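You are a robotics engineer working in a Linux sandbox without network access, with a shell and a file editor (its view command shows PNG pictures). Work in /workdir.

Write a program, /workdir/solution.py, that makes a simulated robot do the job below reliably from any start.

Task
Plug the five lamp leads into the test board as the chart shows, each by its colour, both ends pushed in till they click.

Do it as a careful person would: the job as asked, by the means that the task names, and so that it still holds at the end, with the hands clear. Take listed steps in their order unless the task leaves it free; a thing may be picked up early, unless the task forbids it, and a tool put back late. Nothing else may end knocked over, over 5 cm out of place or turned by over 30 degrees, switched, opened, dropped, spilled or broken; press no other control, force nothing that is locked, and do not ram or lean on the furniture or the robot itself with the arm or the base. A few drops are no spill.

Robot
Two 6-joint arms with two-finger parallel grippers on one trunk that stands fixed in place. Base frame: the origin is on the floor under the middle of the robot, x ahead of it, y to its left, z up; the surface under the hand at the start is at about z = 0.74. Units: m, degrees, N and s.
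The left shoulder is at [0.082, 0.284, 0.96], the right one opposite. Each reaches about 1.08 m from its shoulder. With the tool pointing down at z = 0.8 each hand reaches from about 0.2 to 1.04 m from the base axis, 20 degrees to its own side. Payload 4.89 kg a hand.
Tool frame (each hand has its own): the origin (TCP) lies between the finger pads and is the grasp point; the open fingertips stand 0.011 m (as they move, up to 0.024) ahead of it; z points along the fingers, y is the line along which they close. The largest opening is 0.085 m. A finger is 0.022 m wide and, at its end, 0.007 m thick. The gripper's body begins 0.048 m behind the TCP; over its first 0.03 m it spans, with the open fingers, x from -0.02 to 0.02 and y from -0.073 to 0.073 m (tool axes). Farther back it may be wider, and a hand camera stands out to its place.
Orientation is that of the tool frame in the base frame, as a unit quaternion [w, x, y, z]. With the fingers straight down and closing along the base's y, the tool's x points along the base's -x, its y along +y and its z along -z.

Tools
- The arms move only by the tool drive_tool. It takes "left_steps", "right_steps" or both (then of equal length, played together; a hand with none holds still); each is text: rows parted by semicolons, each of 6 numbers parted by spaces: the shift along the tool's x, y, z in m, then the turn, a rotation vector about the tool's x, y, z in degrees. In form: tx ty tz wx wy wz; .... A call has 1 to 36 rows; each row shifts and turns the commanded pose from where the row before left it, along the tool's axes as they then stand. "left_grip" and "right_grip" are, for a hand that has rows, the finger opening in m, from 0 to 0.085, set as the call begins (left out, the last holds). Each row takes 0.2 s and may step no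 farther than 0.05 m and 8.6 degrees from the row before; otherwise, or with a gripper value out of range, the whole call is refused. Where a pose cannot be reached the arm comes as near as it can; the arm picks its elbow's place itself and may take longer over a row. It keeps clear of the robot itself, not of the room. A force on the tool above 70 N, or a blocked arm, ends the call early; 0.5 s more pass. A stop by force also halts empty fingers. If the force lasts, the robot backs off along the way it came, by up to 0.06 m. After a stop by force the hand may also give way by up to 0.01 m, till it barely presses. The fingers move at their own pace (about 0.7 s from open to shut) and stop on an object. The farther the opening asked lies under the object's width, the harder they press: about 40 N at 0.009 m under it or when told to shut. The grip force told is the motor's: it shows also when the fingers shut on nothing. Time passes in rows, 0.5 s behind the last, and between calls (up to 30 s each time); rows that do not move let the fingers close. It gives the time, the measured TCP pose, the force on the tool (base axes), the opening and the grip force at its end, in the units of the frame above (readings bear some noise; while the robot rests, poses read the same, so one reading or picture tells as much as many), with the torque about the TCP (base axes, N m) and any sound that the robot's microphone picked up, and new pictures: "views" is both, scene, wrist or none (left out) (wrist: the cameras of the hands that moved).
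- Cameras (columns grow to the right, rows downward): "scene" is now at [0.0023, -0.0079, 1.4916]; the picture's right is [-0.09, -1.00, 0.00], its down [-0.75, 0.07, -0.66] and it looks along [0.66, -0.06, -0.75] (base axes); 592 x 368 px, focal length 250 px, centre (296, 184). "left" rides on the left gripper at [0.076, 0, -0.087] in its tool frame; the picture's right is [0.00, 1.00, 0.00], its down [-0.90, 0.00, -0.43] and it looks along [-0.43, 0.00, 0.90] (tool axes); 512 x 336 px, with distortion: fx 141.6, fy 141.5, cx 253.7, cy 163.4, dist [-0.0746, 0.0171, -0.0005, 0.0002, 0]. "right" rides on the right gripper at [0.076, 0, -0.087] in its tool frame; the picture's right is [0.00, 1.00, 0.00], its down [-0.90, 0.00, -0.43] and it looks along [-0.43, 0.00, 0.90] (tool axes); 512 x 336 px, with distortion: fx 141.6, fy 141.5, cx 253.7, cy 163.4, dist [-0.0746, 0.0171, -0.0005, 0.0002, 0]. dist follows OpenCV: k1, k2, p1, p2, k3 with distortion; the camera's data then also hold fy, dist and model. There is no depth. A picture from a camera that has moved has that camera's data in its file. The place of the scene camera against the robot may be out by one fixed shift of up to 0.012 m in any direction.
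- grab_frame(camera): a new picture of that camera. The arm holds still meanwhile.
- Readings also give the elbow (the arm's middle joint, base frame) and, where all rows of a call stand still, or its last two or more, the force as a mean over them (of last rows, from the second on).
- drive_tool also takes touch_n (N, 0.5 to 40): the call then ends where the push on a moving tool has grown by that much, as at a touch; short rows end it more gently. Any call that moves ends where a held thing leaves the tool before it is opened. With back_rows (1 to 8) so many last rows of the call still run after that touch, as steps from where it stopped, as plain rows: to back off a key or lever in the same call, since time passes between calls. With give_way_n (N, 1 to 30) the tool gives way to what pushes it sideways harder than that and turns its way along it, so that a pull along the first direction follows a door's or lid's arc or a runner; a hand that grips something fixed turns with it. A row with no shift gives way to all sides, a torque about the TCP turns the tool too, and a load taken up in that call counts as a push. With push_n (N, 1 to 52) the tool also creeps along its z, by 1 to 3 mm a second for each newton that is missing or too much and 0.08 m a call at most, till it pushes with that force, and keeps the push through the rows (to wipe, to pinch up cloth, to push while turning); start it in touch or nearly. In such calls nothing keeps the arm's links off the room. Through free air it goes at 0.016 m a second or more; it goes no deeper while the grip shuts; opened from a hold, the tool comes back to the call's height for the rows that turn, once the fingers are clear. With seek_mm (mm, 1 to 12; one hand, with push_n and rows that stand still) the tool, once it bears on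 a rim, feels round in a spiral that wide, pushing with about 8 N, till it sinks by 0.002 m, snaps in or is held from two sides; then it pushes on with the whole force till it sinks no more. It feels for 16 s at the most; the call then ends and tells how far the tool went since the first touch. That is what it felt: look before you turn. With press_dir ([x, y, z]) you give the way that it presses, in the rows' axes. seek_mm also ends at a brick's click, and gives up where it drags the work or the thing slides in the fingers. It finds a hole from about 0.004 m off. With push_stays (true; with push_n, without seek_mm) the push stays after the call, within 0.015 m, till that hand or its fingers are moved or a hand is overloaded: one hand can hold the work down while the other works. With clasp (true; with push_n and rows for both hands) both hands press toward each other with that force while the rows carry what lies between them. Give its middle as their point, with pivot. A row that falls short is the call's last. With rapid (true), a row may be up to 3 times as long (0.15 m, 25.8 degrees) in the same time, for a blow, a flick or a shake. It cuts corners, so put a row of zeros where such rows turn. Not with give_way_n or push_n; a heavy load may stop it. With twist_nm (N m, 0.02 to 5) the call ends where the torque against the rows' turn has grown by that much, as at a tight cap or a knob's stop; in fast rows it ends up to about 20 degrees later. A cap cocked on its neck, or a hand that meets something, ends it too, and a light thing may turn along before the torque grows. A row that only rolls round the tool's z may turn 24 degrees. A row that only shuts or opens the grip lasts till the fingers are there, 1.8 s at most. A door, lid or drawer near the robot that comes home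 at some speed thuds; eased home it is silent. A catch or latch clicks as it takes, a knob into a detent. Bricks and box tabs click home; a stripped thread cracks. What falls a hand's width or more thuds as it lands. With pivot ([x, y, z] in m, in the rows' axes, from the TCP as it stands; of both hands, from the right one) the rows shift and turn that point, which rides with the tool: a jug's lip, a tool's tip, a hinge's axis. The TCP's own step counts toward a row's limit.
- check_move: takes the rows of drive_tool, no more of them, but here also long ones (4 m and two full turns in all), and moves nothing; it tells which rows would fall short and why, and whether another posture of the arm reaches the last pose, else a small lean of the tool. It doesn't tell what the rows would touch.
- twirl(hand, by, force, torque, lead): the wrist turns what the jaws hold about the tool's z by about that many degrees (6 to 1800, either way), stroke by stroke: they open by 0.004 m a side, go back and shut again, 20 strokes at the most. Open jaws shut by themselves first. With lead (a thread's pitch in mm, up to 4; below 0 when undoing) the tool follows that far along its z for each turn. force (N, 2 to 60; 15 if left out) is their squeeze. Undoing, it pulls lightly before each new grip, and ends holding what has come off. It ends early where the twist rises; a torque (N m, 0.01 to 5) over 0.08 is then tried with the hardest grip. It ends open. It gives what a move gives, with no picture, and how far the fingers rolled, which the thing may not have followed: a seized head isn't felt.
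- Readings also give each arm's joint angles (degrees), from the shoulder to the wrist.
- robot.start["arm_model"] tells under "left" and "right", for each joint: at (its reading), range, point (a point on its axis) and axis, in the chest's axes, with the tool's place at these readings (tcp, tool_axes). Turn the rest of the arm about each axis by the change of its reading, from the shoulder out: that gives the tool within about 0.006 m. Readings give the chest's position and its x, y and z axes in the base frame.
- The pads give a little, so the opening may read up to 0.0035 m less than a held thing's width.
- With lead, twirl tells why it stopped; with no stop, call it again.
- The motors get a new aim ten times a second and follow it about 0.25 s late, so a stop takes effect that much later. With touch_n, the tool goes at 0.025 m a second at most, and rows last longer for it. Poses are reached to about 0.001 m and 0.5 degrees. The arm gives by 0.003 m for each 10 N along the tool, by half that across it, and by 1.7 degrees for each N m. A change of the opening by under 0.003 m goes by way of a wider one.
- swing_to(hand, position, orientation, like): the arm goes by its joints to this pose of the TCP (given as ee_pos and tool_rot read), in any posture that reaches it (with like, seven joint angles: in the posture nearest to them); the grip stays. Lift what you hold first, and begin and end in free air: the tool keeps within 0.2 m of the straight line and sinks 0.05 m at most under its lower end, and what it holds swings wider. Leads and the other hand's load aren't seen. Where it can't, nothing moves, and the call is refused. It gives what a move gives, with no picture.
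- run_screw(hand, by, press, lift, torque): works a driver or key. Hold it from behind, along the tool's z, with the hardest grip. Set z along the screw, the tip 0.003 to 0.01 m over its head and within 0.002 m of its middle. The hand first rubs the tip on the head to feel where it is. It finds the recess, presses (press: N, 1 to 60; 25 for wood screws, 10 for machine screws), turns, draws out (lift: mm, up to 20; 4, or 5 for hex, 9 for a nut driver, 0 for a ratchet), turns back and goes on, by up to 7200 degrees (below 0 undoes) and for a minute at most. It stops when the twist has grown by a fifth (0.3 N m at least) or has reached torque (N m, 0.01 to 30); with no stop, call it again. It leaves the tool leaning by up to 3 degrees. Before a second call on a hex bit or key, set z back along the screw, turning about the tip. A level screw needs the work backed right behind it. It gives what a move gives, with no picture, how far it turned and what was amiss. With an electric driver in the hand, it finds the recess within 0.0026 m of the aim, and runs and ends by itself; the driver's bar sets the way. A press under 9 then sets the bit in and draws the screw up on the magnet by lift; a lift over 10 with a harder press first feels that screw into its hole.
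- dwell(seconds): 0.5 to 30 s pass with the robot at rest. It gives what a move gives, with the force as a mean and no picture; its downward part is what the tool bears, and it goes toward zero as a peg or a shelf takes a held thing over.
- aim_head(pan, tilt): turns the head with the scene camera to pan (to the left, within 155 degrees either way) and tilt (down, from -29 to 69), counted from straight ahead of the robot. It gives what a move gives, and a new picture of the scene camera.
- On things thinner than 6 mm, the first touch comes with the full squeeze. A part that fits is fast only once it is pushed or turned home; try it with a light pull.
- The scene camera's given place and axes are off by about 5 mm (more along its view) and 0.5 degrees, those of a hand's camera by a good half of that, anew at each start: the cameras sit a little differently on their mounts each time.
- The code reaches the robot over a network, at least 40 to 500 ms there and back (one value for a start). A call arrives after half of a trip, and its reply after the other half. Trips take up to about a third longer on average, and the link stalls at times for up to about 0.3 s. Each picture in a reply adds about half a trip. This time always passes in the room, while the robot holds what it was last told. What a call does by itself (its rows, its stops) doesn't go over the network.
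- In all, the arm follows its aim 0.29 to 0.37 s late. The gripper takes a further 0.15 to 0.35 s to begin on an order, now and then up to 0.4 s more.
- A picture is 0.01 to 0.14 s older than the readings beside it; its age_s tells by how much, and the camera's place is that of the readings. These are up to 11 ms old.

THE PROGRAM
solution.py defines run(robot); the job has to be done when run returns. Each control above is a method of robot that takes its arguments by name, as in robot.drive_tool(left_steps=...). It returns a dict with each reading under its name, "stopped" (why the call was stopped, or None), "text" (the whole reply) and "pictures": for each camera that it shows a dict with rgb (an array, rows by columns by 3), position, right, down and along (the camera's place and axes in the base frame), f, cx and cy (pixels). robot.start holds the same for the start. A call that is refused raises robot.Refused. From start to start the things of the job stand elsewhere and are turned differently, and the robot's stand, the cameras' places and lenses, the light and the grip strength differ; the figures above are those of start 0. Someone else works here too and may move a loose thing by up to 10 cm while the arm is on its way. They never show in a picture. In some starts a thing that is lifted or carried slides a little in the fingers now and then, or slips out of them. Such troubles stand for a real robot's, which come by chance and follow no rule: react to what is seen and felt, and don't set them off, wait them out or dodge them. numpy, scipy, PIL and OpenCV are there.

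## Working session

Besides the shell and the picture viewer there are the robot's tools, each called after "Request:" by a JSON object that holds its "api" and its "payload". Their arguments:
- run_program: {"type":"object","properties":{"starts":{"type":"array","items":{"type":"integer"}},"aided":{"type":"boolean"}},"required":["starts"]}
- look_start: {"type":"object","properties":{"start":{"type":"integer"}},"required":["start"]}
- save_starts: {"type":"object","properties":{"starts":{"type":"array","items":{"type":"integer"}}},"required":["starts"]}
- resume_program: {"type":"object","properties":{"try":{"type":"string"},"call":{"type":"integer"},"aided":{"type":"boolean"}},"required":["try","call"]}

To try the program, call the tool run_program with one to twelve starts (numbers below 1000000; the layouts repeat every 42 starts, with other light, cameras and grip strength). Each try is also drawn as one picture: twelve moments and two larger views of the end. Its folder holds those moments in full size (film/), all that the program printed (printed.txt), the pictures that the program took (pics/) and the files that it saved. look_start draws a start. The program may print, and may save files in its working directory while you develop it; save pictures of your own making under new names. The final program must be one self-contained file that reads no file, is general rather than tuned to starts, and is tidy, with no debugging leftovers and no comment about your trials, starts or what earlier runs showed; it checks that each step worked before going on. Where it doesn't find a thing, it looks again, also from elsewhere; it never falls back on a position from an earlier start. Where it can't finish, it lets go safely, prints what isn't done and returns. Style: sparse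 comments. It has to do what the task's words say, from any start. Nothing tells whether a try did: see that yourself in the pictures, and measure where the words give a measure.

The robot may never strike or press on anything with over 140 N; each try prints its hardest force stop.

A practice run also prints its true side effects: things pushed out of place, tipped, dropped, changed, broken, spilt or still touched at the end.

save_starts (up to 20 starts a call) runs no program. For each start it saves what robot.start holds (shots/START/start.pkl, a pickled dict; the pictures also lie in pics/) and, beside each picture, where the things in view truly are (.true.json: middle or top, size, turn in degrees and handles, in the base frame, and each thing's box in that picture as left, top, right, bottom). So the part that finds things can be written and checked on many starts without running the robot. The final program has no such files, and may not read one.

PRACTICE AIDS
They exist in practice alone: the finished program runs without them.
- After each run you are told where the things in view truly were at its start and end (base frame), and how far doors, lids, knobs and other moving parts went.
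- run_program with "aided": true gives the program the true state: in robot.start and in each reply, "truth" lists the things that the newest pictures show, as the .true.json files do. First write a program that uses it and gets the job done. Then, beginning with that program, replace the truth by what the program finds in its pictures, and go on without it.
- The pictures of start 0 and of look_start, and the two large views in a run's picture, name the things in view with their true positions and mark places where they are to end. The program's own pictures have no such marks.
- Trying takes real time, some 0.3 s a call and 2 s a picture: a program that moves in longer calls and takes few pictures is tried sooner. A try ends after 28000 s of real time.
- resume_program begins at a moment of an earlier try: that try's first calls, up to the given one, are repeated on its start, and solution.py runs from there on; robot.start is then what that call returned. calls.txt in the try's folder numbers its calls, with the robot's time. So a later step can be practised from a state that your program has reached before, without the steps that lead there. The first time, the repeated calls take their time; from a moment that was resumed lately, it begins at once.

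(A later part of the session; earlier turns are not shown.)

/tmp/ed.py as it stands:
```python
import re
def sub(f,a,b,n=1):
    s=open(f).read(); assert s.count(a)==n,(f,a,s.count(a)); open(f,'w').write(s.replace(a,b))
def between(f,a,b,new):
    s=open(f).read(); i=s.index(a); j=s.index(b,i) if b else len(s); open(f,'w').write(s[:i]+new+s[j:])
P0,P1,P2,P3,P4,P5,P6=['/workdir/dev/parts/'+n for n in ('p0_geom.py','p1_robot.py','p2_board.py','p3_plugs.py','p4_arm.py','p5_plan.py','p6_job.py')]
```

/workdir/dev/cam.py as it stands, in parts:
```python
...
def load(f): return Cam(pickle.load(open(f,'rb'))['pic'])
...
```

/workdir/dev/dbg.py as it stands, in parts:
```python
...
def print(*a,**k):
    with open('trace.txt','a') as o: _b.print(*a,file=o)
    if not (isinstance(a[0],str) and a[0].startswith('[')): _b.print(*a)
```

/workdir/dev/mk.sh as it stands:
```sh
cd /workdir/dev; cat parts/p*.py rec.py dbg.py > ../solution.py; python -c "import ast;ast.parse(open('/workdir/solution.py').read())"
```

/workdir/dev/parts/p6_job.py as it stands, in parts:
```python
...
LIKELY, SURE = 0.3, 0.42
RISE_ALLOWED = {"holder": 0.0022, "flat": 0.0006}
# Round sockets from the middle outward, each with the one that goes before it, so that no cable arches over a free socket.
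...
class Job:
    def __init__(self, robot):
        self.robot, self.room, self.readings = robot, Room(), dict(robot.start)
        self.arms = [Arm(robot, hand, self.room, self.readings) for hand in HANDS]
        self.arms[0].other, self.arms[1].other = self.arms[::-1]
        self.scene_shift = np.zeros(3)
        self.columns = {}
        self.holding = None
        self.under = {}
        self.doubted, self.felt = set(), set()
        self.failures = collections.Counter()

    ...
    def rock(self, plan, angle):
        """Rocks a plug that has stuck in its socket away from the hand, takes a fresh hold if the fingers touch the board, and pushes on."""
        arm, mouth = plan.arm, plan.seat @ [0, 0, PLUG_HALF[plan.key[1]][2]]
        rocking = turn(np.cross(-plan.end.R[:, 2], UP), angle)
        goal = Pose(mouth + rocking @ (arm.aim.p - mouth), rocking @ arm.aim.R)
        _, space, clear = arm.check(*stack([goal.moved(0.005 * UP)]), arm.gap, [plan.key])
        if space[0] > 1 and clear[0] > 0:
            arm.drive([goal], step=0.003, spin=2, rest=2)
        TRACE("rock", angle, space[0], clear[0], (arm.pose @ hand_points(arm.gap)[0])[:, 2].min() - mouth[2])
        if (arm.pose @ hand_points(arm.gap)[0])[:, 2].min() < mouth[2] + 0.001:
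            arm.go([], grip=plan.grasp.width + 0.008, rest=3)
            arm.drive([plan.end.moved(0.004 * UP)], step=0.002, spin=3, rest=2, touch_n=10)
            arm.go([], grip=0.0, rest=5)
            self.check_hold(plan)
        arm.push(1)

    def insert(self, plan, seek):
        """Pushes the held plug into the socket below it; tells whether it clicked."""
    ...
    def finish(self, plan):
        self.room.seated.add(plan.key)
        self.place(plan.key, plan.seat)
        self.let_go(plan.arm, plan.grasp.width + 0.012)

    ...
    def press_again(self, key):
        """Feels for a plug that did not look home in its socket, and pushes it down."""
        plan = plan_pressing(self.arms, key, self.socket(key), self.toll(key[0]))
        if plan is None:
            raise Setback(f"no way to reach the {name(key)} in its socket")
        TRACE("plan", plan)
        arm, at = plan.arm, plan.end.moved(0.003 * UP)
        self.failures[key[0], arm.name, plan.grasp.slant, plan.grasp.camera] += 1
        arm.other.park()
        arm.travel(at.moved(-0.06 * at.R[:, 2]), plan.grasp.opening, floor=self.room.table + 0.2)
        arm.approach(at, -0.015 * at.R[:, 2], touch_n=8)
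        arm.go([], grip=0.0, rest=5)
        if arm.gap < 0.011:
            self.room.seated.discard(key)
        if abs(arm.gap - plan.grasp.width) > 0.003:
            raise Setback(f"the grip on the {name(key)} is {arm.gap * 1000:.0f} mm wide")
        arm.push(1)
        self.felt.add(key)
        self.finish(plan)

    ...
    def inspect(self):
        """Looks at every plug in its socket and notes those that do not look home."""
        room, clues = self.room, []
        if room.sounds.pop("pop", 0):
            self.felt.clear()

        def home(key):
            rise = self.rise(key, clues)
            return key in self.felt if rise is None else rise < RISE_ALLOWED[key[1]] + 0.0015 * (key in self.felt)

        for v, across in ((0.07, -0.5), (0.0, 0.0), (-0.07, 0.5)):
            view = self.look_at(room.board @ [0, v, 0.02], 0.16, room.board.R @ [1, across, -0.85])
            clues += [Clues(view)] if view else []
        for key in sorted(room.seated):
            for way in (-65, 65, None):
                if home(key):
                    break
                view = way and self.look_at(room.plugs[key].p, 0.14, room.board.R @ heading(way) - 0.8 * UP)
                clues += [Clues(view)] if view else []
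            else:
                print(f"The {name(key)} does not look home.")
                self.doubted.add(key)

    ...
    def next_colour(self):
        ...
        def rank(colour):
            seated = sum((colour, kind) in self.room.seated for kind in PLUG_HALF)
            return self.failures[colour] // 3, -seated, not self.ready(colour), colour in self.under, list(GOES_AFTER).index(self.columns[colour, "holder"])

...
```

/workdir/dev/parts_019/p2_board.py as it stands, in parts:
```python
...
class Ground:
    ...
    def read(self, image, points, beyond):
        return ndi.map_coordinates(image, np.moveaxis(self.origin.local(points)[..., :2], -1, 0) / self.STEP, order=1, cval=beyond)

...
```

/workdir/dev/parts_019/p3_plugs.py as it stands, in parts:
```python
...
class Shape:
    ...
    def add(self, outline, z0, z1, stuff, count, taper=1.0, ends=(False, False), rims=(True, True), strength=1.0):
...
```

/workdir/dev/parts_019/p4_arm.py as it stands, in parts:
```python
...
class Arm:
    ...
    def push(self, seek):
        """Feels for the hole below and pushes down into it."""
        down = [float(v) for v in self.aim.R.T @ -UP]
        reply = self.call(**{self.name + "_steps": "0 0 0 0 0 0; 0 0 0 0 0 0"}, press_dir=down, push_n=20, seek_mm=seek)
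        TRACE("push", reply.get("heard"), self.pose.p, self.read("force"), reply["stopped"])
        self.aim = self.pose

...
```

```bash
cd /workdir/dev; cat > /tmp/e4.py <<'E'
exec(open('/tmp/ed.py').read())
sub(P6,"self.failures[colour] // 3,","self.failures[colour] // 5,")
sub(P6,'''        self.doubted, self.felt = set(), set()
''','''        self.doubted = set()
        self.trust = collections.Counter()
''')
sub(P6,'''        self.room.seated.add(plan.key)
''','''        self.room.seated.add(plan.key)
        self.trust[plan.key] = min(self.trust[plan.key] + 1, 2)
''')
sub(P6,'''        arm.push(1)
        self.felt.add(key)
''','''        if self.trust[key]:
            arm.push(1)
        else:
            self.insert(plan, 1)
''')
sub(P6,'''        """Looks at every plug in its socket and notes those that do not look home."""''','''        """Looks at every plug in its socket and notes those that do not look home, most strictly if one was heard to pop out."""''')
sub(P6,"self.felt.clear()","self.trust.clear()")
sub(P6,"return key in self.felt if rise is None else rise < RISE_ALLOWED[key[1]] + 0.0015 * (key in self.felt)","return self.trust[key] > 1 if rise is None else rise < RISE_ALLOWED[key[1]] + 0.0015 * self.trust[key]")
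sub(P6,'RISE_ALLOWED = {"holder": 0.0022, "flat": 0.0006}','RISE_ALLOWED = {"holder": 0.0018, "flat": 0.0006}')
sub(P6,'''        if arm.gap < 0.011:
            self.room.seated.discard(key)
''','''        if arm.gap < 0.011:
            self.room.seated.discard(key)
            self.trust[key] = 0
''')
E
python /tmp/e4.py; sed -i 's/plug_row(P)\[3:\].round(),.err./(plug_row(P)[3:].round() if P.R[2,2]>-0.99 else 0),"err"/' dbg.py; sh mk.sh; grep -n "felt" parts/*.py
```

```text
(no output)
```

Request:
{"api": "run_program", "payload": {"starts": [15,17,21,23,24,25,26,27,28,30,31,33], "aided": true}}

```text
start 15: the program ran to its end; ended at 922 s after 305 calls; force stops 0; side effects: none; picture: runs/020_start15/film.png
truly, at the start (base frame, m): red lamp lead middle [0.808, -0.429, 0.744]; red holder plug middle [0.959, -0.427, 0.75], turned -89.0 degrees; red banded flat plug middle [0.658, -0.432, 0.747], turned -89.0 degrees; yellow lamp lead middle [0.795, 0.172, 0.744]; yellow holder plug middle [0.945, 0.194, 0.75], turned -82.0 degrees; yellow banded flat plug middle [0.647, 0.15, 0.747], turned -82.0 degrees; green lamp lead middle [0.771, 0.282, 0.744]; green holder plug middle [0.921, 0.269, 0.75], turned -95.0 degrees; green banded flat plug middle [0.622, 0.295, 0.747], turned -95.0 degrees; blue lamp lead middle [0.704, -0.344, 0.744]; blue holder plug middle [0.855, -0.337, 0.75], turned -87.0 degrees; blue banded flat plug middle [0.554, -0.351, 0.747], turned -88.0 degrees; black lamp lead middle [0.687, 0.254, 0.744]; black holder plug middle [0.832, 0.218, 0.75], turned -107.0 degrees; black banded flat plug middle [0.544, 0.304, 0.747], turned -107.0 degrees; coiled holder lead middle [0.67, -0.7, 0.749], turned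 -60.0 degrees
truly, at the end (base frame, m): red lamp lead middle [0.753, -0.027, 0.857]; red holder plug middle [0.79, 0.04, 0.786], turned 5.0 degrees; red banded flat plug middle [0.686, -0.08, 0.787], turned -89.0 degrees; yellow lamp lead middle [0.745, 0.007, 0.864]; yellow holder plug middle [0.79, -0.02, 0.786], turned -75.0 degrees; yellow banded flat plug middle [0.686, 0.04, 0.787], turned -89.0 degrees; green lamp lead middle [0.749, -0.06, 0.86]; green holder plug middle [0.791, -0.081, 0.787], turned -37.0 degrees; green banded flat plug middle [0.686, -0.02, 0.787], turned -90.0 degrees; blue lamp lead middle [0.762, -0.173, 0.855]; blue holder plug middle [0.79, -0.14, 0.786], turned 84.0 degrees; blue banded flat plug middle [0.686, -0.2, 0.787], turned -90.0 degrees; black lamp lead middle [0.744, -0.164, 0.864]; black holder plug middle [0.79, -0.2, 0.786], turned -140.0 degrees; black banded flat plug middle [0.686, -0.14, 0.787], turned -90.0 degrees; lamp holder middle [0.66, 0.58, 0.76], turned -90.0 degrees
truly, parts that move: brown mailer left inner wall turns from 90 (shut) to 0 (open) degrees: -0 at the start, -0 to -0 on the way, -0 at the end
Setback: the blue holder plug is not where it was.
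Setback: the black holder plug is not where it was.
All five leads are plugged in.
real 1536 cpu 158

start 17: the program ran to its end; ended at 930 s after 299 calls; force stops 0; side effects: none; picture: runs/020_start17/film.png
truly, at the start (base frame, m): red lamp lead middle [0.6, -0.308, 0.744]; red holder plug middle [0.751, -0.311, 0.75], turned -91.0 degrees; red banded flat plug middle [0.45, -0.305, 0.747], turned -91.0 degrees; yellow lamp lead middle [0.71, 0.307, 0.744]; yellow holder plug middle [0.861, 0.29, 0.75], turned -98.0 degrees; yellow banded flat plug middle [0.56, 0.327, 0.747], turned -100.0 degrees; green lamp lead middle [0.586, 0.425, 0.744]; green holder plug middle [0.736, 0.412, 0.75], turned -95.0 degrees; green banded flat plug middle [0.436, 0.438, 0.747], turned -95.0 degrees; blue lamp lead middle [0.614, -0.204, 0.744]; blue holder plug middle [0.754, -0.26, 0.75], turned -112.0 degrees; blue banded flat plug middle [0.474, -0.149, 0.747], turned -112.0 degrees; black lamp lead middle [0.658, 0.345, 0.744]; black holder plug middle [0.807, 0.313, 0.75], turned -106.0 degrees; black banded flat plug middle [0.509, 0.368, 0.747], turned -100.0 degrees; wiring chart middle [0.922, -0.033, 0.873], turned -93.0 degrees
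truly, at the end (base frame, m): red lamp lead middle [0.645, 0.081, 0.86]; red holder plug middle [0.69, 0.14, 0.786], turned -12.0 degrees; red banded flat plug middle [0.586, 0.02, 0.787], turned -91.0 degrees; yellow lamp lead middle [0.644, 0.115, 0.861]; yellow holder plug middle [0.69, 0.08, 0.786], turned -90.0 degrees; yellow banded flat plug middle [0.586, 0.14, 0.787], turned -90.0 degrees; green lamp lead middle [0.647, 0.049, 0.864]; green holder plug middle [0.69, 0.02, 0.786], turned -90.0 degrees; green banded flat plug middle [0.586, 0.08, 0.787], turned -90.0 degrees; blue lamp lead middle [0.649, -0.065, 0.863]; blue holder plug middle [0.69, -0.04, 0.786], turned -92.0 degrees; blue banded flat plug middle [0.586, -0.1, 0.787], turned -91.0 degrees; black lamp lead middle [0.644, -0.064, 0.863]; black holder plug middle [0.69, -0.101, 0.787], turned -90.0 degrees; black banded flat plug middle [0.586, -0.04, 0.787], turned -90.0 degrees; lamp holder middle [0.56, 0.68, 0.76], turned -90.0 degrees
All five leads are plugged in.
real 1640 cpu 164

start 21: the program ran to its end; ended at 991 s after 313 calls; force stops 0; side effects: none; picture: runs/020_start21/film.png
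truly, at the start (base frame, m): red lamp lead middle [0.775, -0.283, 0.744]; red holder plug middle [0.917, -0.232, 0.75], turned -73.0 degrees; red banded flat plug middle [0.633, -0.334, 0.747], turned -72.0 degrees; yellow lamp lead middle [0.697, 0.193, 0.745]; yellow holder plug middle [0.848, 0.167, 0.75], turned -95.0 degrees; yellow banded flat plug middle [0.548, 0.195, 0.747], turned -95.0 degrees; green lamp lead middle [0.741, 0.379, 0.744]; green holder plug middle [0.887, 0.339, 0.75], turned -106.0 degrees; green banded flat plug middle [0.597, 0.419, 0.747], turned -106.0 degrees; blue lamp lead middle [0.752, -0.264, 0.746]; blue holder plug middle [0.885, -0.334, 0.75], turned -117.0 degrees; blue banded flat plug middle [0.615, -0.21, 0.747], turned -105.0 degrees; black lamp lead middle [0.639, 0.263, 0.744]; black holder plug middle [0.789, 0.243, 0.75], turned -98.0 degrees; black banded flat plug middle [0.49, 0.284, 0.747], turned -98.0 degrees; lamp holder middle [0.61, 0.68, 0.76], turned -90.0 degrees
truly, at the end (base frame, m): red lamp lead middle [0.696, 0.082, 0.859]; red holder plug middle [0.74, 0.14, 0.786], turned -26.0 degrees; red banded flat plug middle [0.636, 0.02, 0.787], turned -90.0 degrees; yellow lamp lead middle [0.717, 0.12, 0.817]; yellow holder plug middle [0.74, 0.08, 0.786], turned -44.0 degrees; yellow banded flat plug middle [0.636, 0.14, 0.787], turned -89.0 degrees; green lamp lead middle [0.698, 0.05, 0.864]; green holder plug middle [0.74, 0.021, 0.787], turned -76.0 degrees; green banded flat plug middle [0.636, 0.079, 0.788], turned -90.0 degrees; blue lamp lead middle [0.701, -0.068, 0.862]; blue holder plug middle [0.74, -0.041, 0.786], turned -55.0 degrees; blue banded flat plug middle [0.636, -0.1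, 0.787], turned -90.0 degrees; black lamp lead middle [0.694, -0.062, 0.862]; black holder plug middle [0.74, -0.1, 0.786], turned -93.0 degrees; black banded flat plug middle [0.636, -0.04, 0.787], turned -89.0 degrees; lamp holder middle [0.61, 0.68, 0.76], turned -90.0 degrees
truly, parts that move: brown mailer left front ear turns from 90 (shut) to 0 (open) degrees: -0 at the start, -0 to -0 on the way, -0 at the end
All five leads are plugged in.
real 1711 cpu 150

start 23: the program ran to its end; ended at 981 s after 307 calls; force stops 0; side effects: none; picture: runs/020_start23/film.png
truly, at the start (base frame, m): red lamp lead middle [0.624, -0.324, 0.744]; red holder plug middle [0.767, -0.375, 0.75], turned -110.0 degrees; red banded flat plug middle [0.483, -0.274, 0.747], turned -110.0 degrees; yellow lamp lead middle [0.703, 0.284, 0.744]; yellow holder plug middle [0.846, 0.331, 0.75], turned -72.0 degrees; yellow banded flat plug middle [0.561, 0.236, 0.748], turned -71.0 degrees; green lamp lead middle [0.73, 0.406, 0.744]; green holder plug middle [0.88, 0.398, 0.75], turned -93.0 degrees; green banded flat plug middle [0.58, 0.414, 0.747], turned -93.0 degrees; blue lamp lead middle [0.65, -0.221, 0.744]; blue holder plug middle [0.794, -0.269, 0.75], turned -109.0 degrees; blue banded flat plug middle [0.508, -0.173, 0.747], turned -109.0 degrees; black lamp lead middle [0.615, 0.258, 0.744]; black holder plug middle [0.765, 0.24, 0.75], turned -97.0 degrees; black banded flat plug middle [0.467, 0.275, 0.747], turned -97.0 degrees; wiring chart middle [0.917, 0.051, 0.873], turned -95.0 degrees
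truly, at the end (base frame, m): red lamp lead middle [0.645, 0.083, 0.859]; red holder plug middle [0.69, 0.14, 0.786], turned -36.0 degrees; red banded flat plug middle [0.586, 0.02, 0.787], turned -90.0 degrees; yellow lamp lead middle [0.648, 0.117, 0.858]; yellow holder plug middle [0.69, 0.08, 0.786], turned -89.0 degrees; yellow banded flat plug middle [0.586, 0.14, 0.787], turned -90.0 degrees; green lamp lead middle [0.646, 0.041, 0.863]; green holder plug middle [0.69, 0.019, 0.786], turned -46.0 degrees; green banded flat plug middle [0.586, 0.08, 0.787], turned -91.0 degrees; blue lamp lead middle [0.644, -0.063, 0.862]; blue holder plug middle [0.69, -0.04, 0.786], turned -112.0 degrees; blue banded flat plug middle [0.586, -0.1, 0.787], turned -91.0 degrees; black lamp lead middle [0.643, -0.063, 0.864]; black holder plug middle [0.691, -0.101, 0.787], turned -90.0 degrees; black banded flat plug middle [0.586, -0.04, 0.787], turned -90.0 degrees; lamp holder middle [0.56, 0.68, 0.76], turned -90.0 degrees
truly, parts that move: brown mailer left inner wall turns from 90 (shut) to 0 (open) degrees: -0 at the start, -0 to -0 on the way, -0 at the end
Setback: the blue holder plug is not where it was.
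All five leads are plugged in.
real 1702 cpu 196

start 24: the program ran to its end; ended at 953 s after 300 calls; force stops 0; side effects: none; picture: runs/020_start24/film.png
truly, at the start (base frame, m): red lamp lead middle [0.71, -0.252, 0.744]; red holder plug middle [0.859, -0.276, 0.75], turned -99.0 degrees; red banded flat plug middle [0.562, -0.229, 0.747], turned -99.0 degrees; yellow lamp lead middle [0.702, 0.265, 0.744]; yellow holder plug middle [0.852, 0.275, 0.75], turned -86.0 degrees; yellow banded flat plug middle [0.552, 0.255, 0.747], turned -86.0 degrees; green lamp lead middle [0.732, 0.404, 0.744]; green holder plug middle [0.88, 0.435, 0.75], turned -78.0 degrees; green banded flat plug middle [0.585, 0.374, 0.747], turned -78.0 degrees; blue lamp lead middle [0.679, -0.136, 0.744]; blue holder plug middle [0.824, -0.092, 0.75], turned -73.0 degrees; blue banded flat plug middle [0.536, -0.18, 0.747], turned -73.0 degrees; black lamp lead middle [0.645, 0.363, 0.744]; black holder plug middle [0.784, 0.422, 0.75], turned -71.0 degrees; black banded flat plug middle [0.498, 0.327, 0.747], turned -71.0 degrees; lamp holder middle [0.61, 0.73, 0.76], turned -90.0 degrees
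truly, at the end (base frame, m): red lamp lead middle [0.696, 0.132, 0.86]; red holder plug middle [0.74, 0.19, 0.786], turned -30.0 degrees; red banded flat plug middle [0.636, 0.07, 0.787], turned -91.0 degrees; yellow lamp lead middle [0.697, 0.161, 0.86]; yellow holder plug middle [0.74, 0.13, 0.786], turned -71.0 degrees; yellow banded flat plug middle [0.636, 0.19, 0.787], turned -90.0 degrees; green lamp lead middle [0.698, 0.1, 0.864]; green holder plug middle [0.74, 0.07, 0.786], turned -90.0 degrees; green banded flat plug middle [0.636, 0.13, 0.787], turned -90.0 degrees; blue lamp lead middle [0.696, -0.014, 0.863]; blue holder plug middle [0.74, 0.009, 0.786], turned -104.0 degrees; blue banded flat plug middle [0.636, -0.05, 0.787], turned -90.0 degrees; black lamp lead middle [0.697, -0.025, 0.867]; black holder plug middle [0.74, -0.051, 0.786], turned -151.0 degrees; black banded flat plug middle [0.636, 0.01, 0.787], turned -90.0 degrees; brown mailer left front ear middle [0.532, -0.748, 0.741], turned to -0.0 degrees (shut 90.0, open 0.0)
truly, parts that move: brown mailer left front ear turns from 90 (shut) to 0 (open) degrees: -0 at the start, -0 to -0 on the way, -0 at the end
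Setback: the black holder plug is not where it was.
All five leads are plugged in.
real 1561 cpu 149

start 25: the program ran to its end; ended at 1022 s after 309 calls; force stops 0; side effects: none; picture: runs/020_start25/film.png
truly, at the start (base frame, m): red lamp lead middle [0.632, -0.499, 0.744]; red holder plug middle [0.778, -0.461, 0.75], turned -75.0 degrees; red banded flat plug middle [0.487, -0.537, 0.747], turned -75.0 degrees; yellow lamp lead middle [0.613, 0.097, 0.744]; yellow holder plug middle [0.757, 0.053, 0.75], turned -107.0 degrees; yellow banded flat plug middle [0.469, 0.139, 0.747], turned -107.0 degrees; green lamp lead middle [0.603, 0.265, 0.744]; green holder plug middle [0.752, 0.293, 0.75], turned -79.0 degrees; green banded flat plug middle [0.456, 0.238, 0.747], turned -79.0 degrees; blue lamp lead middle [0.605, -0.395, 0.744]; blue holder plug middle [0.755, -0.417, 0.75], turned -98.0 degrees; blue banded flat plug middle [0.457, -0.374, 0.747], turned -98.0 degrees; black lamp lead middle [0.681, 0.226, 0.744]; black holder plug middle [0.83, 0.251, 0.75], turned -81.0 degrees; black banded flat plug middle [0.533, 0.202, 0.747], turned -81.0 degrees; lamp holder middle [0.56, 0.53, 0.76], turned -90.0 degrees
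truly, at the end (base frame, m): red lamp lead middle [0.633, -0.059, 0.858]; red holder plug middle [0.69, -0.01, 0.786], turned -122.0 degrees; red banded flat plug middle [0.586, -0.13, 0.787], turned -89.0 degrees; yellow lamp lead middle [0.649, -0.043, 0.862]; yellow holder plug middle [0.69, -0.07, 0.786], turned -91.0 degrees; yellow banded flat plug middle [0.586, -0.01, 0.787], turned -90.0 degrees; green lamp lead middle [0.646, -0.104, 0.864]; green holder plug middle [0.69, -0.13, 0.786], turned -72.0 degrees; green banded flat plug middle [0.586, -0.07, 0.788], turned -90.0 degrees; blue lamp lead middle [0.65, -0.212, 0.86]; blue holder plug middle [0.69, -0.191, 0.787], turned -91.0 degrees; blue banded flat plug middle [0.586, -0.25, 0.787], turned -90.0 degrees; black lamp lead middle [0.645, -0.207, 0.861]; black holder plug middle [0.69, -0.25, 0.786], turned -105.0 degrees; black banded flat plug middle [0.586, -0.19, 0.787], turned -89.0 degrees; coiled holder lead middle [0.57, -0.75, 0.749], turned -60.0 degrees
All five leads are plugged in.
real 1718 cpu 152

start 26: the program ran to its end; ended at 914 s after 295 calls; force stops 0; side effects: none; picture: runs/020_start26/film.png
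truly, at the start (base frame, m): red lamp lead middle [0.702, -0.378, 0.744]; red holder plug middle [0.853, -0.369, 0.75], turned -87.0 degrees; red banded flat plug middle [0.553, -0.387, 0.747], turned -87.0 degrees; yellow lamp lead middle [0.72, 0.191, 0.744]; yellow holder plug middle [0.868, 0.162, 0.75], turned -101.0 degrees; yellow banded flat plug middle [0.573, 0.22, 0.747], turned -101.0 degrees; green lamp lead middle [0.733, 0.322, 0.744]; green holder plug middle [0.88, 0.29, 0.75], turned -102.0 degrees; green banded flat plug middle [0.586, 0.354, 0.747], turned -102.0 degrees; blue lamp lead middle [0.615, -0.335, 0.744]; blue holder plug middle [0.765, -0.355, 0.75], turned -97.0 degrees; blue banded flat plug middle [0.466, -0.316, 0.747], turned -97.0 degrees; black lamp lead middle [0.74, 0.247, 0.744]; black holder plug middle [0.888, 0.217, 0.75], turned -102.0 degrees; black banded flat plug middle [0.593, 0.278, 0.747], turned -102.0 degrees; wiring chart middle [0.907, -0.126, 0.873], turned -89.0 degrees
truly, at the end (base frame, m): red lamp lead middle [0.645, -0.018, 0.86]; red holder plug middle [0.69, 0.04, 0.786], turned -29.0 degrees; red banded flat plug middle [0.586, -0.08, 0.787], turned -90.0 degrees; yellow lamp lead middle [0.646, 0.014, 0.86]; yellow holder plug middle [0.69, -0.02, 0.786], turned -90.0 degrees; yellow banded flat plug middle [0.586, 0.04, 0.787], turned -90.0 degrees; green lamp lead middle [0.649, -0.055, 0.862]; green holder plug middle [0.69, -0.08, 0.786], turned -44.0 degrees; green banded flat plug middle [0.586, -0.02, 0.787], turned -90.0 degrees; blue lamp lead middle [0.645, -0.165, 0.862]; blue holder plug middle [0.69, -0.14, 0.786], turned -90.0 degrees; blue banded flat plug middle [0.586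, -0.2, 0.787], turned -90.0 degrees; black lamp lead middle [0.645, -0.162, 0.863]; black holder plug middle [0.69, -0.201, 0.787], turned -105.0 degrees; black banded flat plug middle [0.586, -0.14, 0.787], turned -90.0 degrees; lamp holder middle [0.56, 0.58, 0.76], turned -90.0 degrees
truly, parts that move: brown mailer left inner wall turns from 90 (shut) to 0 (open) degrees: -0 at the start, -0 to -0 on the way, -0 at the end; brown mailer left outer wall turns from 90 (shut) to 0 (open) degrees: -0 at the start, -0 to -0 on the way, -0 at the end
All five leads are plugged in.
real 1529 cpu 140

start 27: the program ran to its end; ended at 967 s after 306 calls; force stops 0; side effects: none; picture: runs/020_start27/film.png
truly, at the start (base frame, m): red lamp lead middle [0.563, -0.288, 0.744]; red holder plug middle [0.714, -0.302, 0.75], turned -95.0 degrees; red banded flat plug middle [0.414, -0.275, 0.747], turned -95.0 degrees; yellow lamp lead middle [0.587, 0.259, 0.744]; yellow holder plug middle [0.738, 0.272, 0.75], turned -85.0 degrees; yellow banded flat plug middle [0.438, 0.246, 0.747], turned -85.0 degrees; green lamp lead middle [0.683, 0.349, 0.745]; green holder plug middle [0.835, 0.357, 0.75], turned -84.0 degrees; green banded flat plug middle [0.535, 0.328, 0.747], turned -84.0 degrees; blue lamp lead middle [0.544, -0.199, 0.744]; blue holder plug middle [0.694, -0.178, 0.75], turned -82.0 degrees; blue banded flat plug middle [0.396, -0.22, 0.747], turned -82.0 degrees; black lamp lead middle [0.624, 0.34, 0.744]; black holder plug middle [0.776, 0.341, 0.75], turned -88.0 degrees; black banded flat plug middle [0.475, 0.333, 0.747], turned -88.0 degrees; wiring chart middle [0.869, -0.057, 0.873], turned -95.0 degrees
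truly, at the end (base frame, m): red lamp lead middle [0.593, 0.082, 0.86]; red holder plug middle [0.64, 0.14, 0.786], turned -44.0 degrees; red banded flat plug middle [0.536, 0.02, 0.787], turned -90.0 degrees; yellow lamp lead middle [0.597, 0.11, 0.859]; yellow holder plug middle [0.64, 0.08, 0.786], turned -83.0 degrees; yellow banded flat plug middle [0.536, 0.14, 0.787], turned -90.0 degrees; green lamp lead middle [0.596, 0.052, 0.864]; green holder plug middle [0.64, 0.02, 0.786], turned -58.0 degrees; green banded flat plug middle [0.536, 0.08, 0.787], turned -89.0 degrees; blue lamp lead middle [0.596, -0.064, 0.862]; blue holder plug middle [0.64, -0.04, 0.786], turned -92.0 degrees; blue banded flat plug middle [0.536, -0.1, 0.787], turned -90.0 degrees; black lamp lead middle [0.598, -0.057, 0.863]; black holder plug middle [0.64, -0.1, 0.788], turned -87.0 degrees; black banded flat plug middle [0.536, -0.04, 0.787], turned -89.0 degrees; lamp holder middle [0.51, 0.68, 0.76], turned -90.0 degrees
truly, parts that move: brown mailer left inner wall turns from 90 (shut) to 0 (open) degrees: -0 at the start, -0 to -0 on the way, -0 at the end
All five leads are plugged in.
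real 1709 cpu 166

start 28: the program ran to its end; ended at 955 s after 297 calls; force stops 0; side effects: none; picture: runs/020_start28/film.png
truly, at the start (base frame, m): red lamp lead middle [0.644, -0.417, 0.744]; red holder plug middle [0.79, -0.454, 0.75], turned -104.0 degrees; red banded flat plug middle [0.499, -0.379, 0.747], turned -104.0 degrees; yellow lamp lead middle [0.728, 0.165, 0.744]; yellow holder plug middle [0.878, 0.169, 0.75], turned -89.0 degrees; yellow banded flat plug middle [0.578, 0.161, 0.747], turned -89.0 degrees; green lamp lead middle [0.685, 0.299, 0.744]; green holder plug middle [0.837, 0.299, 0.75], turned -90.0 degrees; green banded flat plug middle [0.536, 0.299, 0.747], turned -90.0 degrees; blue lamp lead middle [0.678, -0.259, 0.746]; blue holder plug middle [0.829, -0.282, 0.75], turned -103.0 degrees; blue banded flat plug middle [0.535, -0.215, 0.747], turned -103.0 degrees; black lamp lead middle [0.636, 0.197, 0.744]; black holder plug middle [0.787, 0.195, 0.75], turned -91.0 degrees; black banded flat plug middle [0.486, 0.199, 0.747], turned -91.0 degrees
truly, at the end (base frame, m): red lamp lead middle [0.702, -0.025, 0.858]; red holder plug middle [0.74, 0.04, 0.786], turned 31.0 degrees; red banded flat plug middle [0.636, -0.08, 0.787], turned -91.0 degrees; yellow lamp lead middle [0.694, 0.008, 0.865]; yellow holder plug middle [0.74, -0.02, 0.786], turned -75.0 degrees; yellow banded flat plug middle [0.636, 0.04, 0.787], turned -89.0 degrees; green lamp lead middle [0.701, -0.057, 0.86]; green holder plug middle [0.74, -0.08, 0.786], turned -27.0 degrees; green banded flat plug middle [0.636, -0.02, 0.787], turned -90.0 degrees; blue lamp lead middle [0.691, -0.179, 0.865]; blue holder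 plug middle [0.74, -0.14, 0.786], turned -143.0 degrees; blue banded flat plug middle [0.636, -0.2, 0.787], turned -91.0 degrees; black lamp lead middle [0.701, -0.153, 0.859]; black holder plug middle [0.74, -0.201, 0.786], turned -147.0 degrees; black banded flat plug middle [0.636, -0.14, 0.787], turned -89.0 degrees; lamp holder middle [0.61, 0.58, 0.76], turned -90.0 degrees
truly, parts that move: brown mailer left inner wall turns from 90 (shut) to 0 (open) degrees: -0 at the start, -0 to -0 on the way, -0 at the end
Setback: the red holder plug is not where it was.
All five leads are plugged in.
real 1610 cpu 147

start 30: the program ran to its end; ended at 865 s after 292 calls; force stops 0; side effects: none; picture: runs/020_start30/film.png
truly, at the start (base frame, m): red lamp lead middle [0.653, -0.299, 0.744]; red holder plug middle [0.791, -0.238, 0.75], turned -66.0 degrees; red banded flat plug middle [0.516, -0.36, 0.747], turned -66.0 degrees; yellow lamp lead middle [0.761, 0.319, 0.744]; yellow holder plug middle [0.912, 0.323, 0.75], turned -88.0 degrees; yellow banded flat plug middle [0.611, 0.315, 0.747], turned -88.0 degrees; green lamp lead middle [0.683, 0.353, 0.744]; green holder plug middle [0.834, 0.353, 0.75], turned -90.0 degrees; green banded flat plug middle [0.533, 0.353, 0.747], turned -90.0 degrees; blue lamp lead middle [0.635, -0.138, 0.744]; blue holder plug middle [0.786, -0.142, 0.75], turned -91.0 degrees; blue banded flat plug middle [0.485, -0.134, 0.747], turned -91.0 degrees; black lamp lead middle [0.651, 0.43, 0.744]; black holder plug middle [0.8, 0.452, 0.75], turned -81.0 degrees; black banded flat plug middle [0.503, 0.407, 0.747], turned -81.0 degrees; lamp holder middle [0.61, 0.73, 0.76], turned -90.0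 degrees
truly, at the end (base frame, m): red lamp lead middle [0.702, 0.127, 0.857]; red holder plug middle [0.74, 0.19, 0.786], turned 12.0 degrees; red banded flat plug middle [0.636, 0.07, 0.787], turned -90.0 degrees; yellow lamp lead middle [0.694, 0.161, 0.865]; yellow holder plug middle [0.74, 0.13, 0.786], turned -90.0 degrees; yellow banded flat plug middle [0.636, 0.19, 0.787], turned -90.0 degrees; green lamp lead middle [0.702, 0.097, 0.861]; green holder plug middle [0.74, 0.07, 0.786], turned -41.0 degrees; green banded flat plug middle [0.636, 0.13, 0.787], turned -90.0 degrees; blue lamp lead middle [0.702, -0.017, 0.862]; blue holder plug middle [0.74, 0.009, 0.787], turned -61.0 degrees; blue banded flat plug middle [0.636, -0.05, 0.788], turned -90.0 degrees; black lamp lead middle [0.693, -0.01, 0.862]; black holder plug middle [0.74, -0.05, 0.786], turned -102.0 degrees; black banded flat plug middle [0.636, 0.01, 0.787], turned -91.0 degrees; brown mailer left front ear middle [0.532, -0.748, 0.741], turned to -0.0 degrees (shut 90.0, open 0.0)
truly, parts that move: brown mailer left front ear turns from 90 (shut) to 0 (open) degrees: -0 at the start, -0 to -0 on the way, -0 at the end
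All five leads are plugged in.
real 1478 cpu 136

start 31: the program ran to its end; ended at 940 s after 290 calls; force stops 0; side effects: none; picture: runs/020_start31/film.png
truly, at the start (base frame, m): red lamp lead middle [0.661, -0.294, 0.744]; red holder plug middle [0.812, -0.304, 0.75], turned -94.0 degrees; red banded flat plug middle [0.512, -0.284, 0.747], turned -94.0 degrees; yellow lamp lead middle [0.733, 0.264, 0.744]; yellow holder plug middle [0.881, 0.296, 0.75], turned -78.0 degrees; yellow banded flat plug middle [0.586, 0.233, 0.747], turned -78.0 degrees; green lamp lead middle [0.748, 0.332, 0.744]; green holder plug middle [0.898, 0.35, 0.75], turned -83.0 degrees; green banded flat plug middle [0.599, 0.314, 0.747], turned -83.0 degrees; blue lamp lead middle [0.76, -0.243, 0.744]; blue holder plug middle [0.907, -0.276, 0.75], turned -102.0 degrees; blue banded flat plug middle [0.613, -0.211, 0.747], turned -102.0 degrees; black lamp lead middle [0.662, 0.354, 0.744]; black holder plug middle [0.81, 0.388, 0.75], turned -77.0 degrees; black banded flat plug middle [0.516, 0.32, 0.747], turned -77.0 degrees; wiring chart middle [0.926, 0.019, 0.873], turned -99.0 degrees
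truly, at the end (base frame, m): red lamp lead middle [0.698, 0.079, 0.859]; red holder plug middle [0.74, 0.14, 0.786], turned 2.0 degrees; red banded flat plug middle [0.636, 0.02, 0.787], turned -90.0 degrees; yellow lamp lead middle [0.693, 0.112, 0.864]; yellow holder plug middle [0.74, 0.08, 0.786], turned -90.0 degrees; yellow banded flat plug middle [0.636, 0.14, 0.787], turned -90.0 degrees; green lamp lead middle [0.697, 0.045, 0.863]; green holder plug middle [0.74, 0.02, 0.786], turned -75.0 degrees; green banded flat plug middle [0.636, 0.08, 0.787], turned -90.0 degrees; blue lamp lead middle [0.698, -0.064, 0.862]; blue holder plug middle [0.74, -0.04, 0.786], turned -104.0 degrees; blue banded flat plug middle [0.636, -0.1, 0.788], turned -90.0 degrees; black lamp lead middle [0.696, -0.061, 0.864]; black holder plug middle [0.74, -0.101, 0.787], turned -106.0 degrees; black banded flat plug middle [0.636, -0.04, 0.787], turned -90.0 degrees; lamp holder middle [0.61, 0.68, 0.76], turned -90.0 degrees
All five leads are plugged in.
real 1623 cpu 150

start 33: the program ran to its end; ended at 942 s after 291 calls; force stops 0; side effects: none; picture: runs/020_start33/film.png
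truly, at the start (base frame, m): red lamp lead middle [0.78, -0.332, 0.744]; red holder plug middle [0.926, -0.37, 0.75], turned -105.0 degrees; red banded flat plug middle [0.635, -0.294, 0.747], turned -105.0 degrees; yellow lamp lead middle [0.729, 0.236, 0.744]; yellow holder plug middle [0.869, 0.293, 0.75], turned -68.0 degrees; yellow banded flat plug middle [0.59, 0.179, 0.747], turned -68.0 degrees; green lamp lead middle [0.823, 0.449, 0.744]; green holder plug middle [0.974, 0.458, 0.75], turned -87.0 degrees; green banded flat plug middle [0.673, 0.441, 0.747], turned -87.0 degrees; blue lamp lead middle [0.877, -0.238, 0.744]; blue holder plug middle [1.025, -0.209, 0.75], turned -79.0 degrees; blue banded flat plug middle [0.73, -0.266, 0.747], turned -79.0 degrees; black lamp lead middle [0.829, 0.38, 0.744]; black holder plug middle [0.977, 0.408, 0.75], turned -79.0 degrees; black banded flat plug middle [0.682, 0.352, 0.747], turned -79.0 degrees; coiled holder lead middle [0.72, -0.6, 0.749], turned -60.0 degrees
truly, at the end (base frame, m): red lamp lead middle [0.796, 0.08, 0.86]; red holder plug middle [0.84, 0.14, 0.786], turned -3.0 degrees; red banded flat plug middle [0.736, 0.02, 0.787], turned -90.0 degrees; yellow lamp lead middle [0.795, 0.112, 0.861]; yellow holder plug middle [0.84, 0.08, 0.786], turned -59.0 degrees; yellow banded flat plug middle [0.735, 0.14, 0.787], turned -90.0 degrees; green lamp lead middle [0.797, 0.045, 0.863]; green holder plug middle [0.84, 0.02, 0.786], turned -60.0 degrees; green banded flat plug middle [0.736, 0.08, 0.787], turned -90.0 degrees; blue lamp lead middle [0.784, -0.043, 0.85]; blue holder plug middle [0.84, -0.04, 0.786], turned -126.0 degrees; blue banded flat plug middle [0.736, -0.1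, 0.787], turned -90.0 degrees; black lamp lead middle [0.796, -0.061, 0.863]; black holder plug middle [0.84, -0.1, 0.786], turned -120.0 degrees; black banded flat plug middle [0.736, -0.04, 0.787], turned -91.0 degrees; brown mailer left front ear middle [0.632, -0.798, 0.741], turned to -0.0 degrees (shut 90.0, open 0.0)
truly, parts that move: brown mailer left front ear turns from 90 (shut) to 0 (open) degrees: -0 at the start, -0 to -0 on the way, -0 at the end; brown mailer left inner wall turns from 90 (shut) to 0 (open) degrees: -0 at the start, -0 to -0 on the way, -0 at the end
All five leads are plugged in.
real 1599 cpu 150
```

```bash
cd /workdir/dev; cp -r parts parts_020; cat > t39.py <<'E'
import sys,glob,pickle,numpy as np,collections,itertools
H=collections.Counter()
for d in sorted(sum([glob.glob(f'/workdir/runs/{a}_*') for a in sys.argv[1:]],[])):
    seq=collections.defaultdict(list)
    for f in sorted(glob.glob(d+'/v*.pkl')):
        r=pickle.load(open(f,'rb'))
        for t in r['truth'] or []:
            if 'plug' in t['name'] and 0.785<t['centre'][2]<0.796 and t.get('tilt',0)<30: seq[t['name']].append((int(f.split('/')[-1][1:4]),t['centre'][2],t.get('tilt',0)))
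    for k,s in seq.items():
        H[k.split()[1],s[-1][1]]+=1
        if s[-1][1]>=0.788 or s[-1][1]>=0.787 and 'holder' in k and s[-1][2]>=5:
            print(d[-11:],k,[(next(g)[0],*z) for z,g in itertools.groupby(s,lambda q:q[1:])])
print(H)
E
python t39.py 019 020; python - <<'E'
import pickle,glob
r=pickle.load(open(sorted(glob.glob('/workdir/runs/020_start27/v*.pkl'))[-1],'rb'))
for t in r['truth']:
    if 'black' in t['name'] or 'blue' in t['name']: print(t)
E
```

```text
019_start12 green banded flat plug [(136, 0.788, 4), (155, 0.788, 2)]
019_start13 red banded flat plug [(260, 0.788, 3), (275, 0.788, 2)]
/019_start2 black holder plug [(191, 0.79, 6), (197, 0.788, 6), (264, 0.788, 5)]
020_start21 green banded flat plug [(159, 0.788, 2), (174, 0.788, 3)]
020_start25 green banded flat plug [(180, 0.788, 1)]
020_start27 black holder plug [(188, 0.788, 4), (194, 0.788, 3)]
020_start30 blue banded flat plug [(63, 0.787, 4), (78, 0.788, 2)]
020_start31 blue banded flat plug [(61, 0.788, 4), (76, 0.788, 2)]
Counter({('banded', 0.787): 109, ('holder', 0.786): 89, ('holder', 0.787): 24, ('banded', 0.788): 6, ('holder', 0.788): 2})
{'name': 'blue lamp lead', 'centre': [0.596, -0.064, 0.862], 'corners': [[0.643, -0.059, 0.881], [0.64, -0.038, 0.821], [0.536, -0.1, 0.811], [0.536, -0.102, 0.821]], 'top_z': 0.902}
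{'name': 'blue holder plug', 'centre': [0.64, -0.04, 0.786], 'size': [0.019, 0.019, 0.036], 'yaw': -92.0, 'tilt': 0, 'foot_top_z': [0.768, 0.804]}
{'name': 'blue banded flat plug', 'centre': [0.536, -0.1, 0.787], 'size': [0.022, 0.015, 0.034], 'yaw': -90.0, 'tilt': 0, 'foot_top_z': [0.77, 0.804]}
{'name': 'black lamp lead', 'centre': [0.598, -0.057, 0.863], 'corners': [[0.639, -0.099, 0.813], [0.57, -0.022, 0.854], [0.536, -0.042, 0.816], [0.639, -0.099, 0.813]], 'top_z': 0.906}
{'name': 'black holder plug', 'centre': [0.64, -0.1, 0.788], 'size': [0.019, 0.019, 0.036], 'yaw': -87.0, 'tilt': 3, 'foot_top_z': [0.769, 0.806]}
{'name': 'black banded flat plug', 'centre': [0.536, -0.04, 0.787], 'size': [0.022, 0.015, 0.034], 'yaw': -89.0, 'tilt': 0, 'foot_top_z': [0.77, 0.804]}
```

```bash
cd /workdir/dev; cat > t40.py <<'E'
import sys,glob,pickle,numpy as np,re
rows=[]
for d in sorted(sum([glob.glob(f'/workdir/runs/{a}_*') for a in sys.argv[1:]],[])):
    V=sorted(glob.glob(d+'/v*.pkl')); cur=None
    if len(V)<20: continue
    for l in open(d+'/trace.txt'):
        m=re.search(r'PLAN (\w+) (\w+) .* slant (\d+) cam (\S+) c(\d+) lean (\S+)',l)
        if m: cur=m.groups(); rocks=0; slide=None
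        m=re.search(r'in hand \(.*\) (\S+) (\S+)',l)
        if m and slide is None: slide=float(m.group(1))
        if ' rock ' in l: rocks+=1
        m=re.match(r'\[(\d+) .*push snap \[(.*?)\]',l)
        if m: n=int(m.group(1)); snap=np.array(m.group(2).split(),float); done=True
        m2=re.search(r'depth \[(.*?)\]',l)
        if m2: dep=np.array(m2.group(1).split(),float); dn=int(l[1:].split()[0]); 
        if (m2 and 'n' in dir() and dn==n) or (m and rocks):
            name=cur[0]+(' holder plug' if cur[1]=='holder' else ' banded flat plug')
            for f in V:
                if int(f.split('/')[-1][1:4])>n:
                    t=[t for t in pickle.load(open(f,'rb'))['truth'] or [] if t['name']==name]
                    if t: break
            a=np.radians(float(cur[5])); ln=np.array([np.cos(a),np.sin(a),0]); sd=np.array([-ln[1],ln[0],0])
            rows.append((cur[1],t[0]['foot_top_z'][0]+t[0]['foot_top_z'][1]+2*t[0]['centre'][2],t[0]['tilt'],d[-10:],cur[0],cur[2],cur[3],rocks,slide,round(dep@ln,1),round(dep@sd,1),round(dep[2],1)))
for k in ('holder','flat'):
    R=sorted([r for r in rows if r[0]==k],key=lambda r:(-r[1],-r[2]))
    for r in R[:22 if k=='holder' else 6]: print(k,'%.4f'%(r[1]/4),*r[2:])
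    A=np.array([r[-3:] for r in R[22:] if not r[7]]); print('rest',A.mean(0),A.std(0),np.abs(A).max(0))
E
python t40.py 019 020
```

```text
holder 0.7880 6 019_start2 black 35 1 1 1.0 -0.9 0.2 3.5
holder 0.7878 3 20_start27 black 35 1 1 -6.0 2.5 0.2 -2.9
holder 0.7873 4 20_start30 blue 40 1 0 0.5 2.7 0.4 0.8
holder 0.7870 4 19_start10 black 45 1 0 0.0 2.5 0.4 -0.2
holder 0.7870 4 019_start2 yellow 40 1 0 1.0 2.6 0.2 1.5
holder 0.7870 4 19_start41 yellow 35 1 0 -3.5 5.8 -0.6 -3.0
holder 0.7870 4 019_start7 black 45 1 0 0.5 1.4 0.4 -0.2
holder 0.7870 4 20_start21 green 40 1 0 1.5 0.7 0.0 1.1
holder 0.7870 4 20_start26 black 40 1 0 1.0 1.6 0.4 1.0
holder 0.7870 3 019_start5 black 55 1 1 1.0 1.4 -0.2 5.1
holder 0.7868 4 19_start11 blue 40 1 0 1.0 1.4 0.4 1.0
holder 0.7868 4 20_start31 black 40 1 0 -0.5 2.9 -0.7 -0.6
holder 0.7868 3 19_start10 red 40 1 0 -0.5 0.7 0.8 -0.5
holder 0.7868 3 19_start18 blue 35 1 0 -1.5 1.4 -0.3 -1.7
holder 0.7868 3 19_start41 black 35 1 0 2.5 -0.3 -0.6 1.2
holder 0.7868 3 019_start5 yellow 40 1 0 0.0 0.8 -0.4 -0.7
holder 0.7868 3 019_start6 black 40 1 0 1.0 0.4 -0.7 -0.5
holder 0.7868 3 019_start6 green 40 1 0 0.0 0.2 -0.5 -0.5
holder 0.7868 3 019_start7 blue 40 1 0 1.0 0.2 0.7 0.6
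holder 0.7868 3 20_start15 green 35 1 0 2.0 1.2 -1.8 2.2
holder 0.7868 3 20_start17 black 40 1 0 -1.0 1.1 0.1 -1.2
holder 0.7868 3 20_start23 black 40 1 0 -2.0 -0.8 0.0 -2.0
rest [ 1.03023256 -0.13953488 -0.69069767] [0.99160075 0.38467113 1.10397041] [3.9 1.1 3.9]
flat 0.7883 3 19_start13 red 35 1 0 1.0 -0.0 -0.6 -2.9
flat 0.7878 4 19_start12 green 35 1 0 0.0 -0.8 -0.0 -0.8
flat 0.7878 4 20_start31 blue 35 1 0 -1.0 2.2 -0.4 -1.5
flat 0.7878 2 20_start21 green 35 1 0 -1.5 -0.0 -0.2 -2.6
flat 0.7878 1 20_start25 green 35 1 0 -2.0 0.9 0.2 -2.9
flat 0.7873 4 19_start12 blue 35 1 0 0.0 -0.2 -0.3 -0.7
rest [ 0.54946237 -0.04623656 -1.09139785] [0.75911999 0.32247669 0.89798531] [2.8 0.8 3.5]
```

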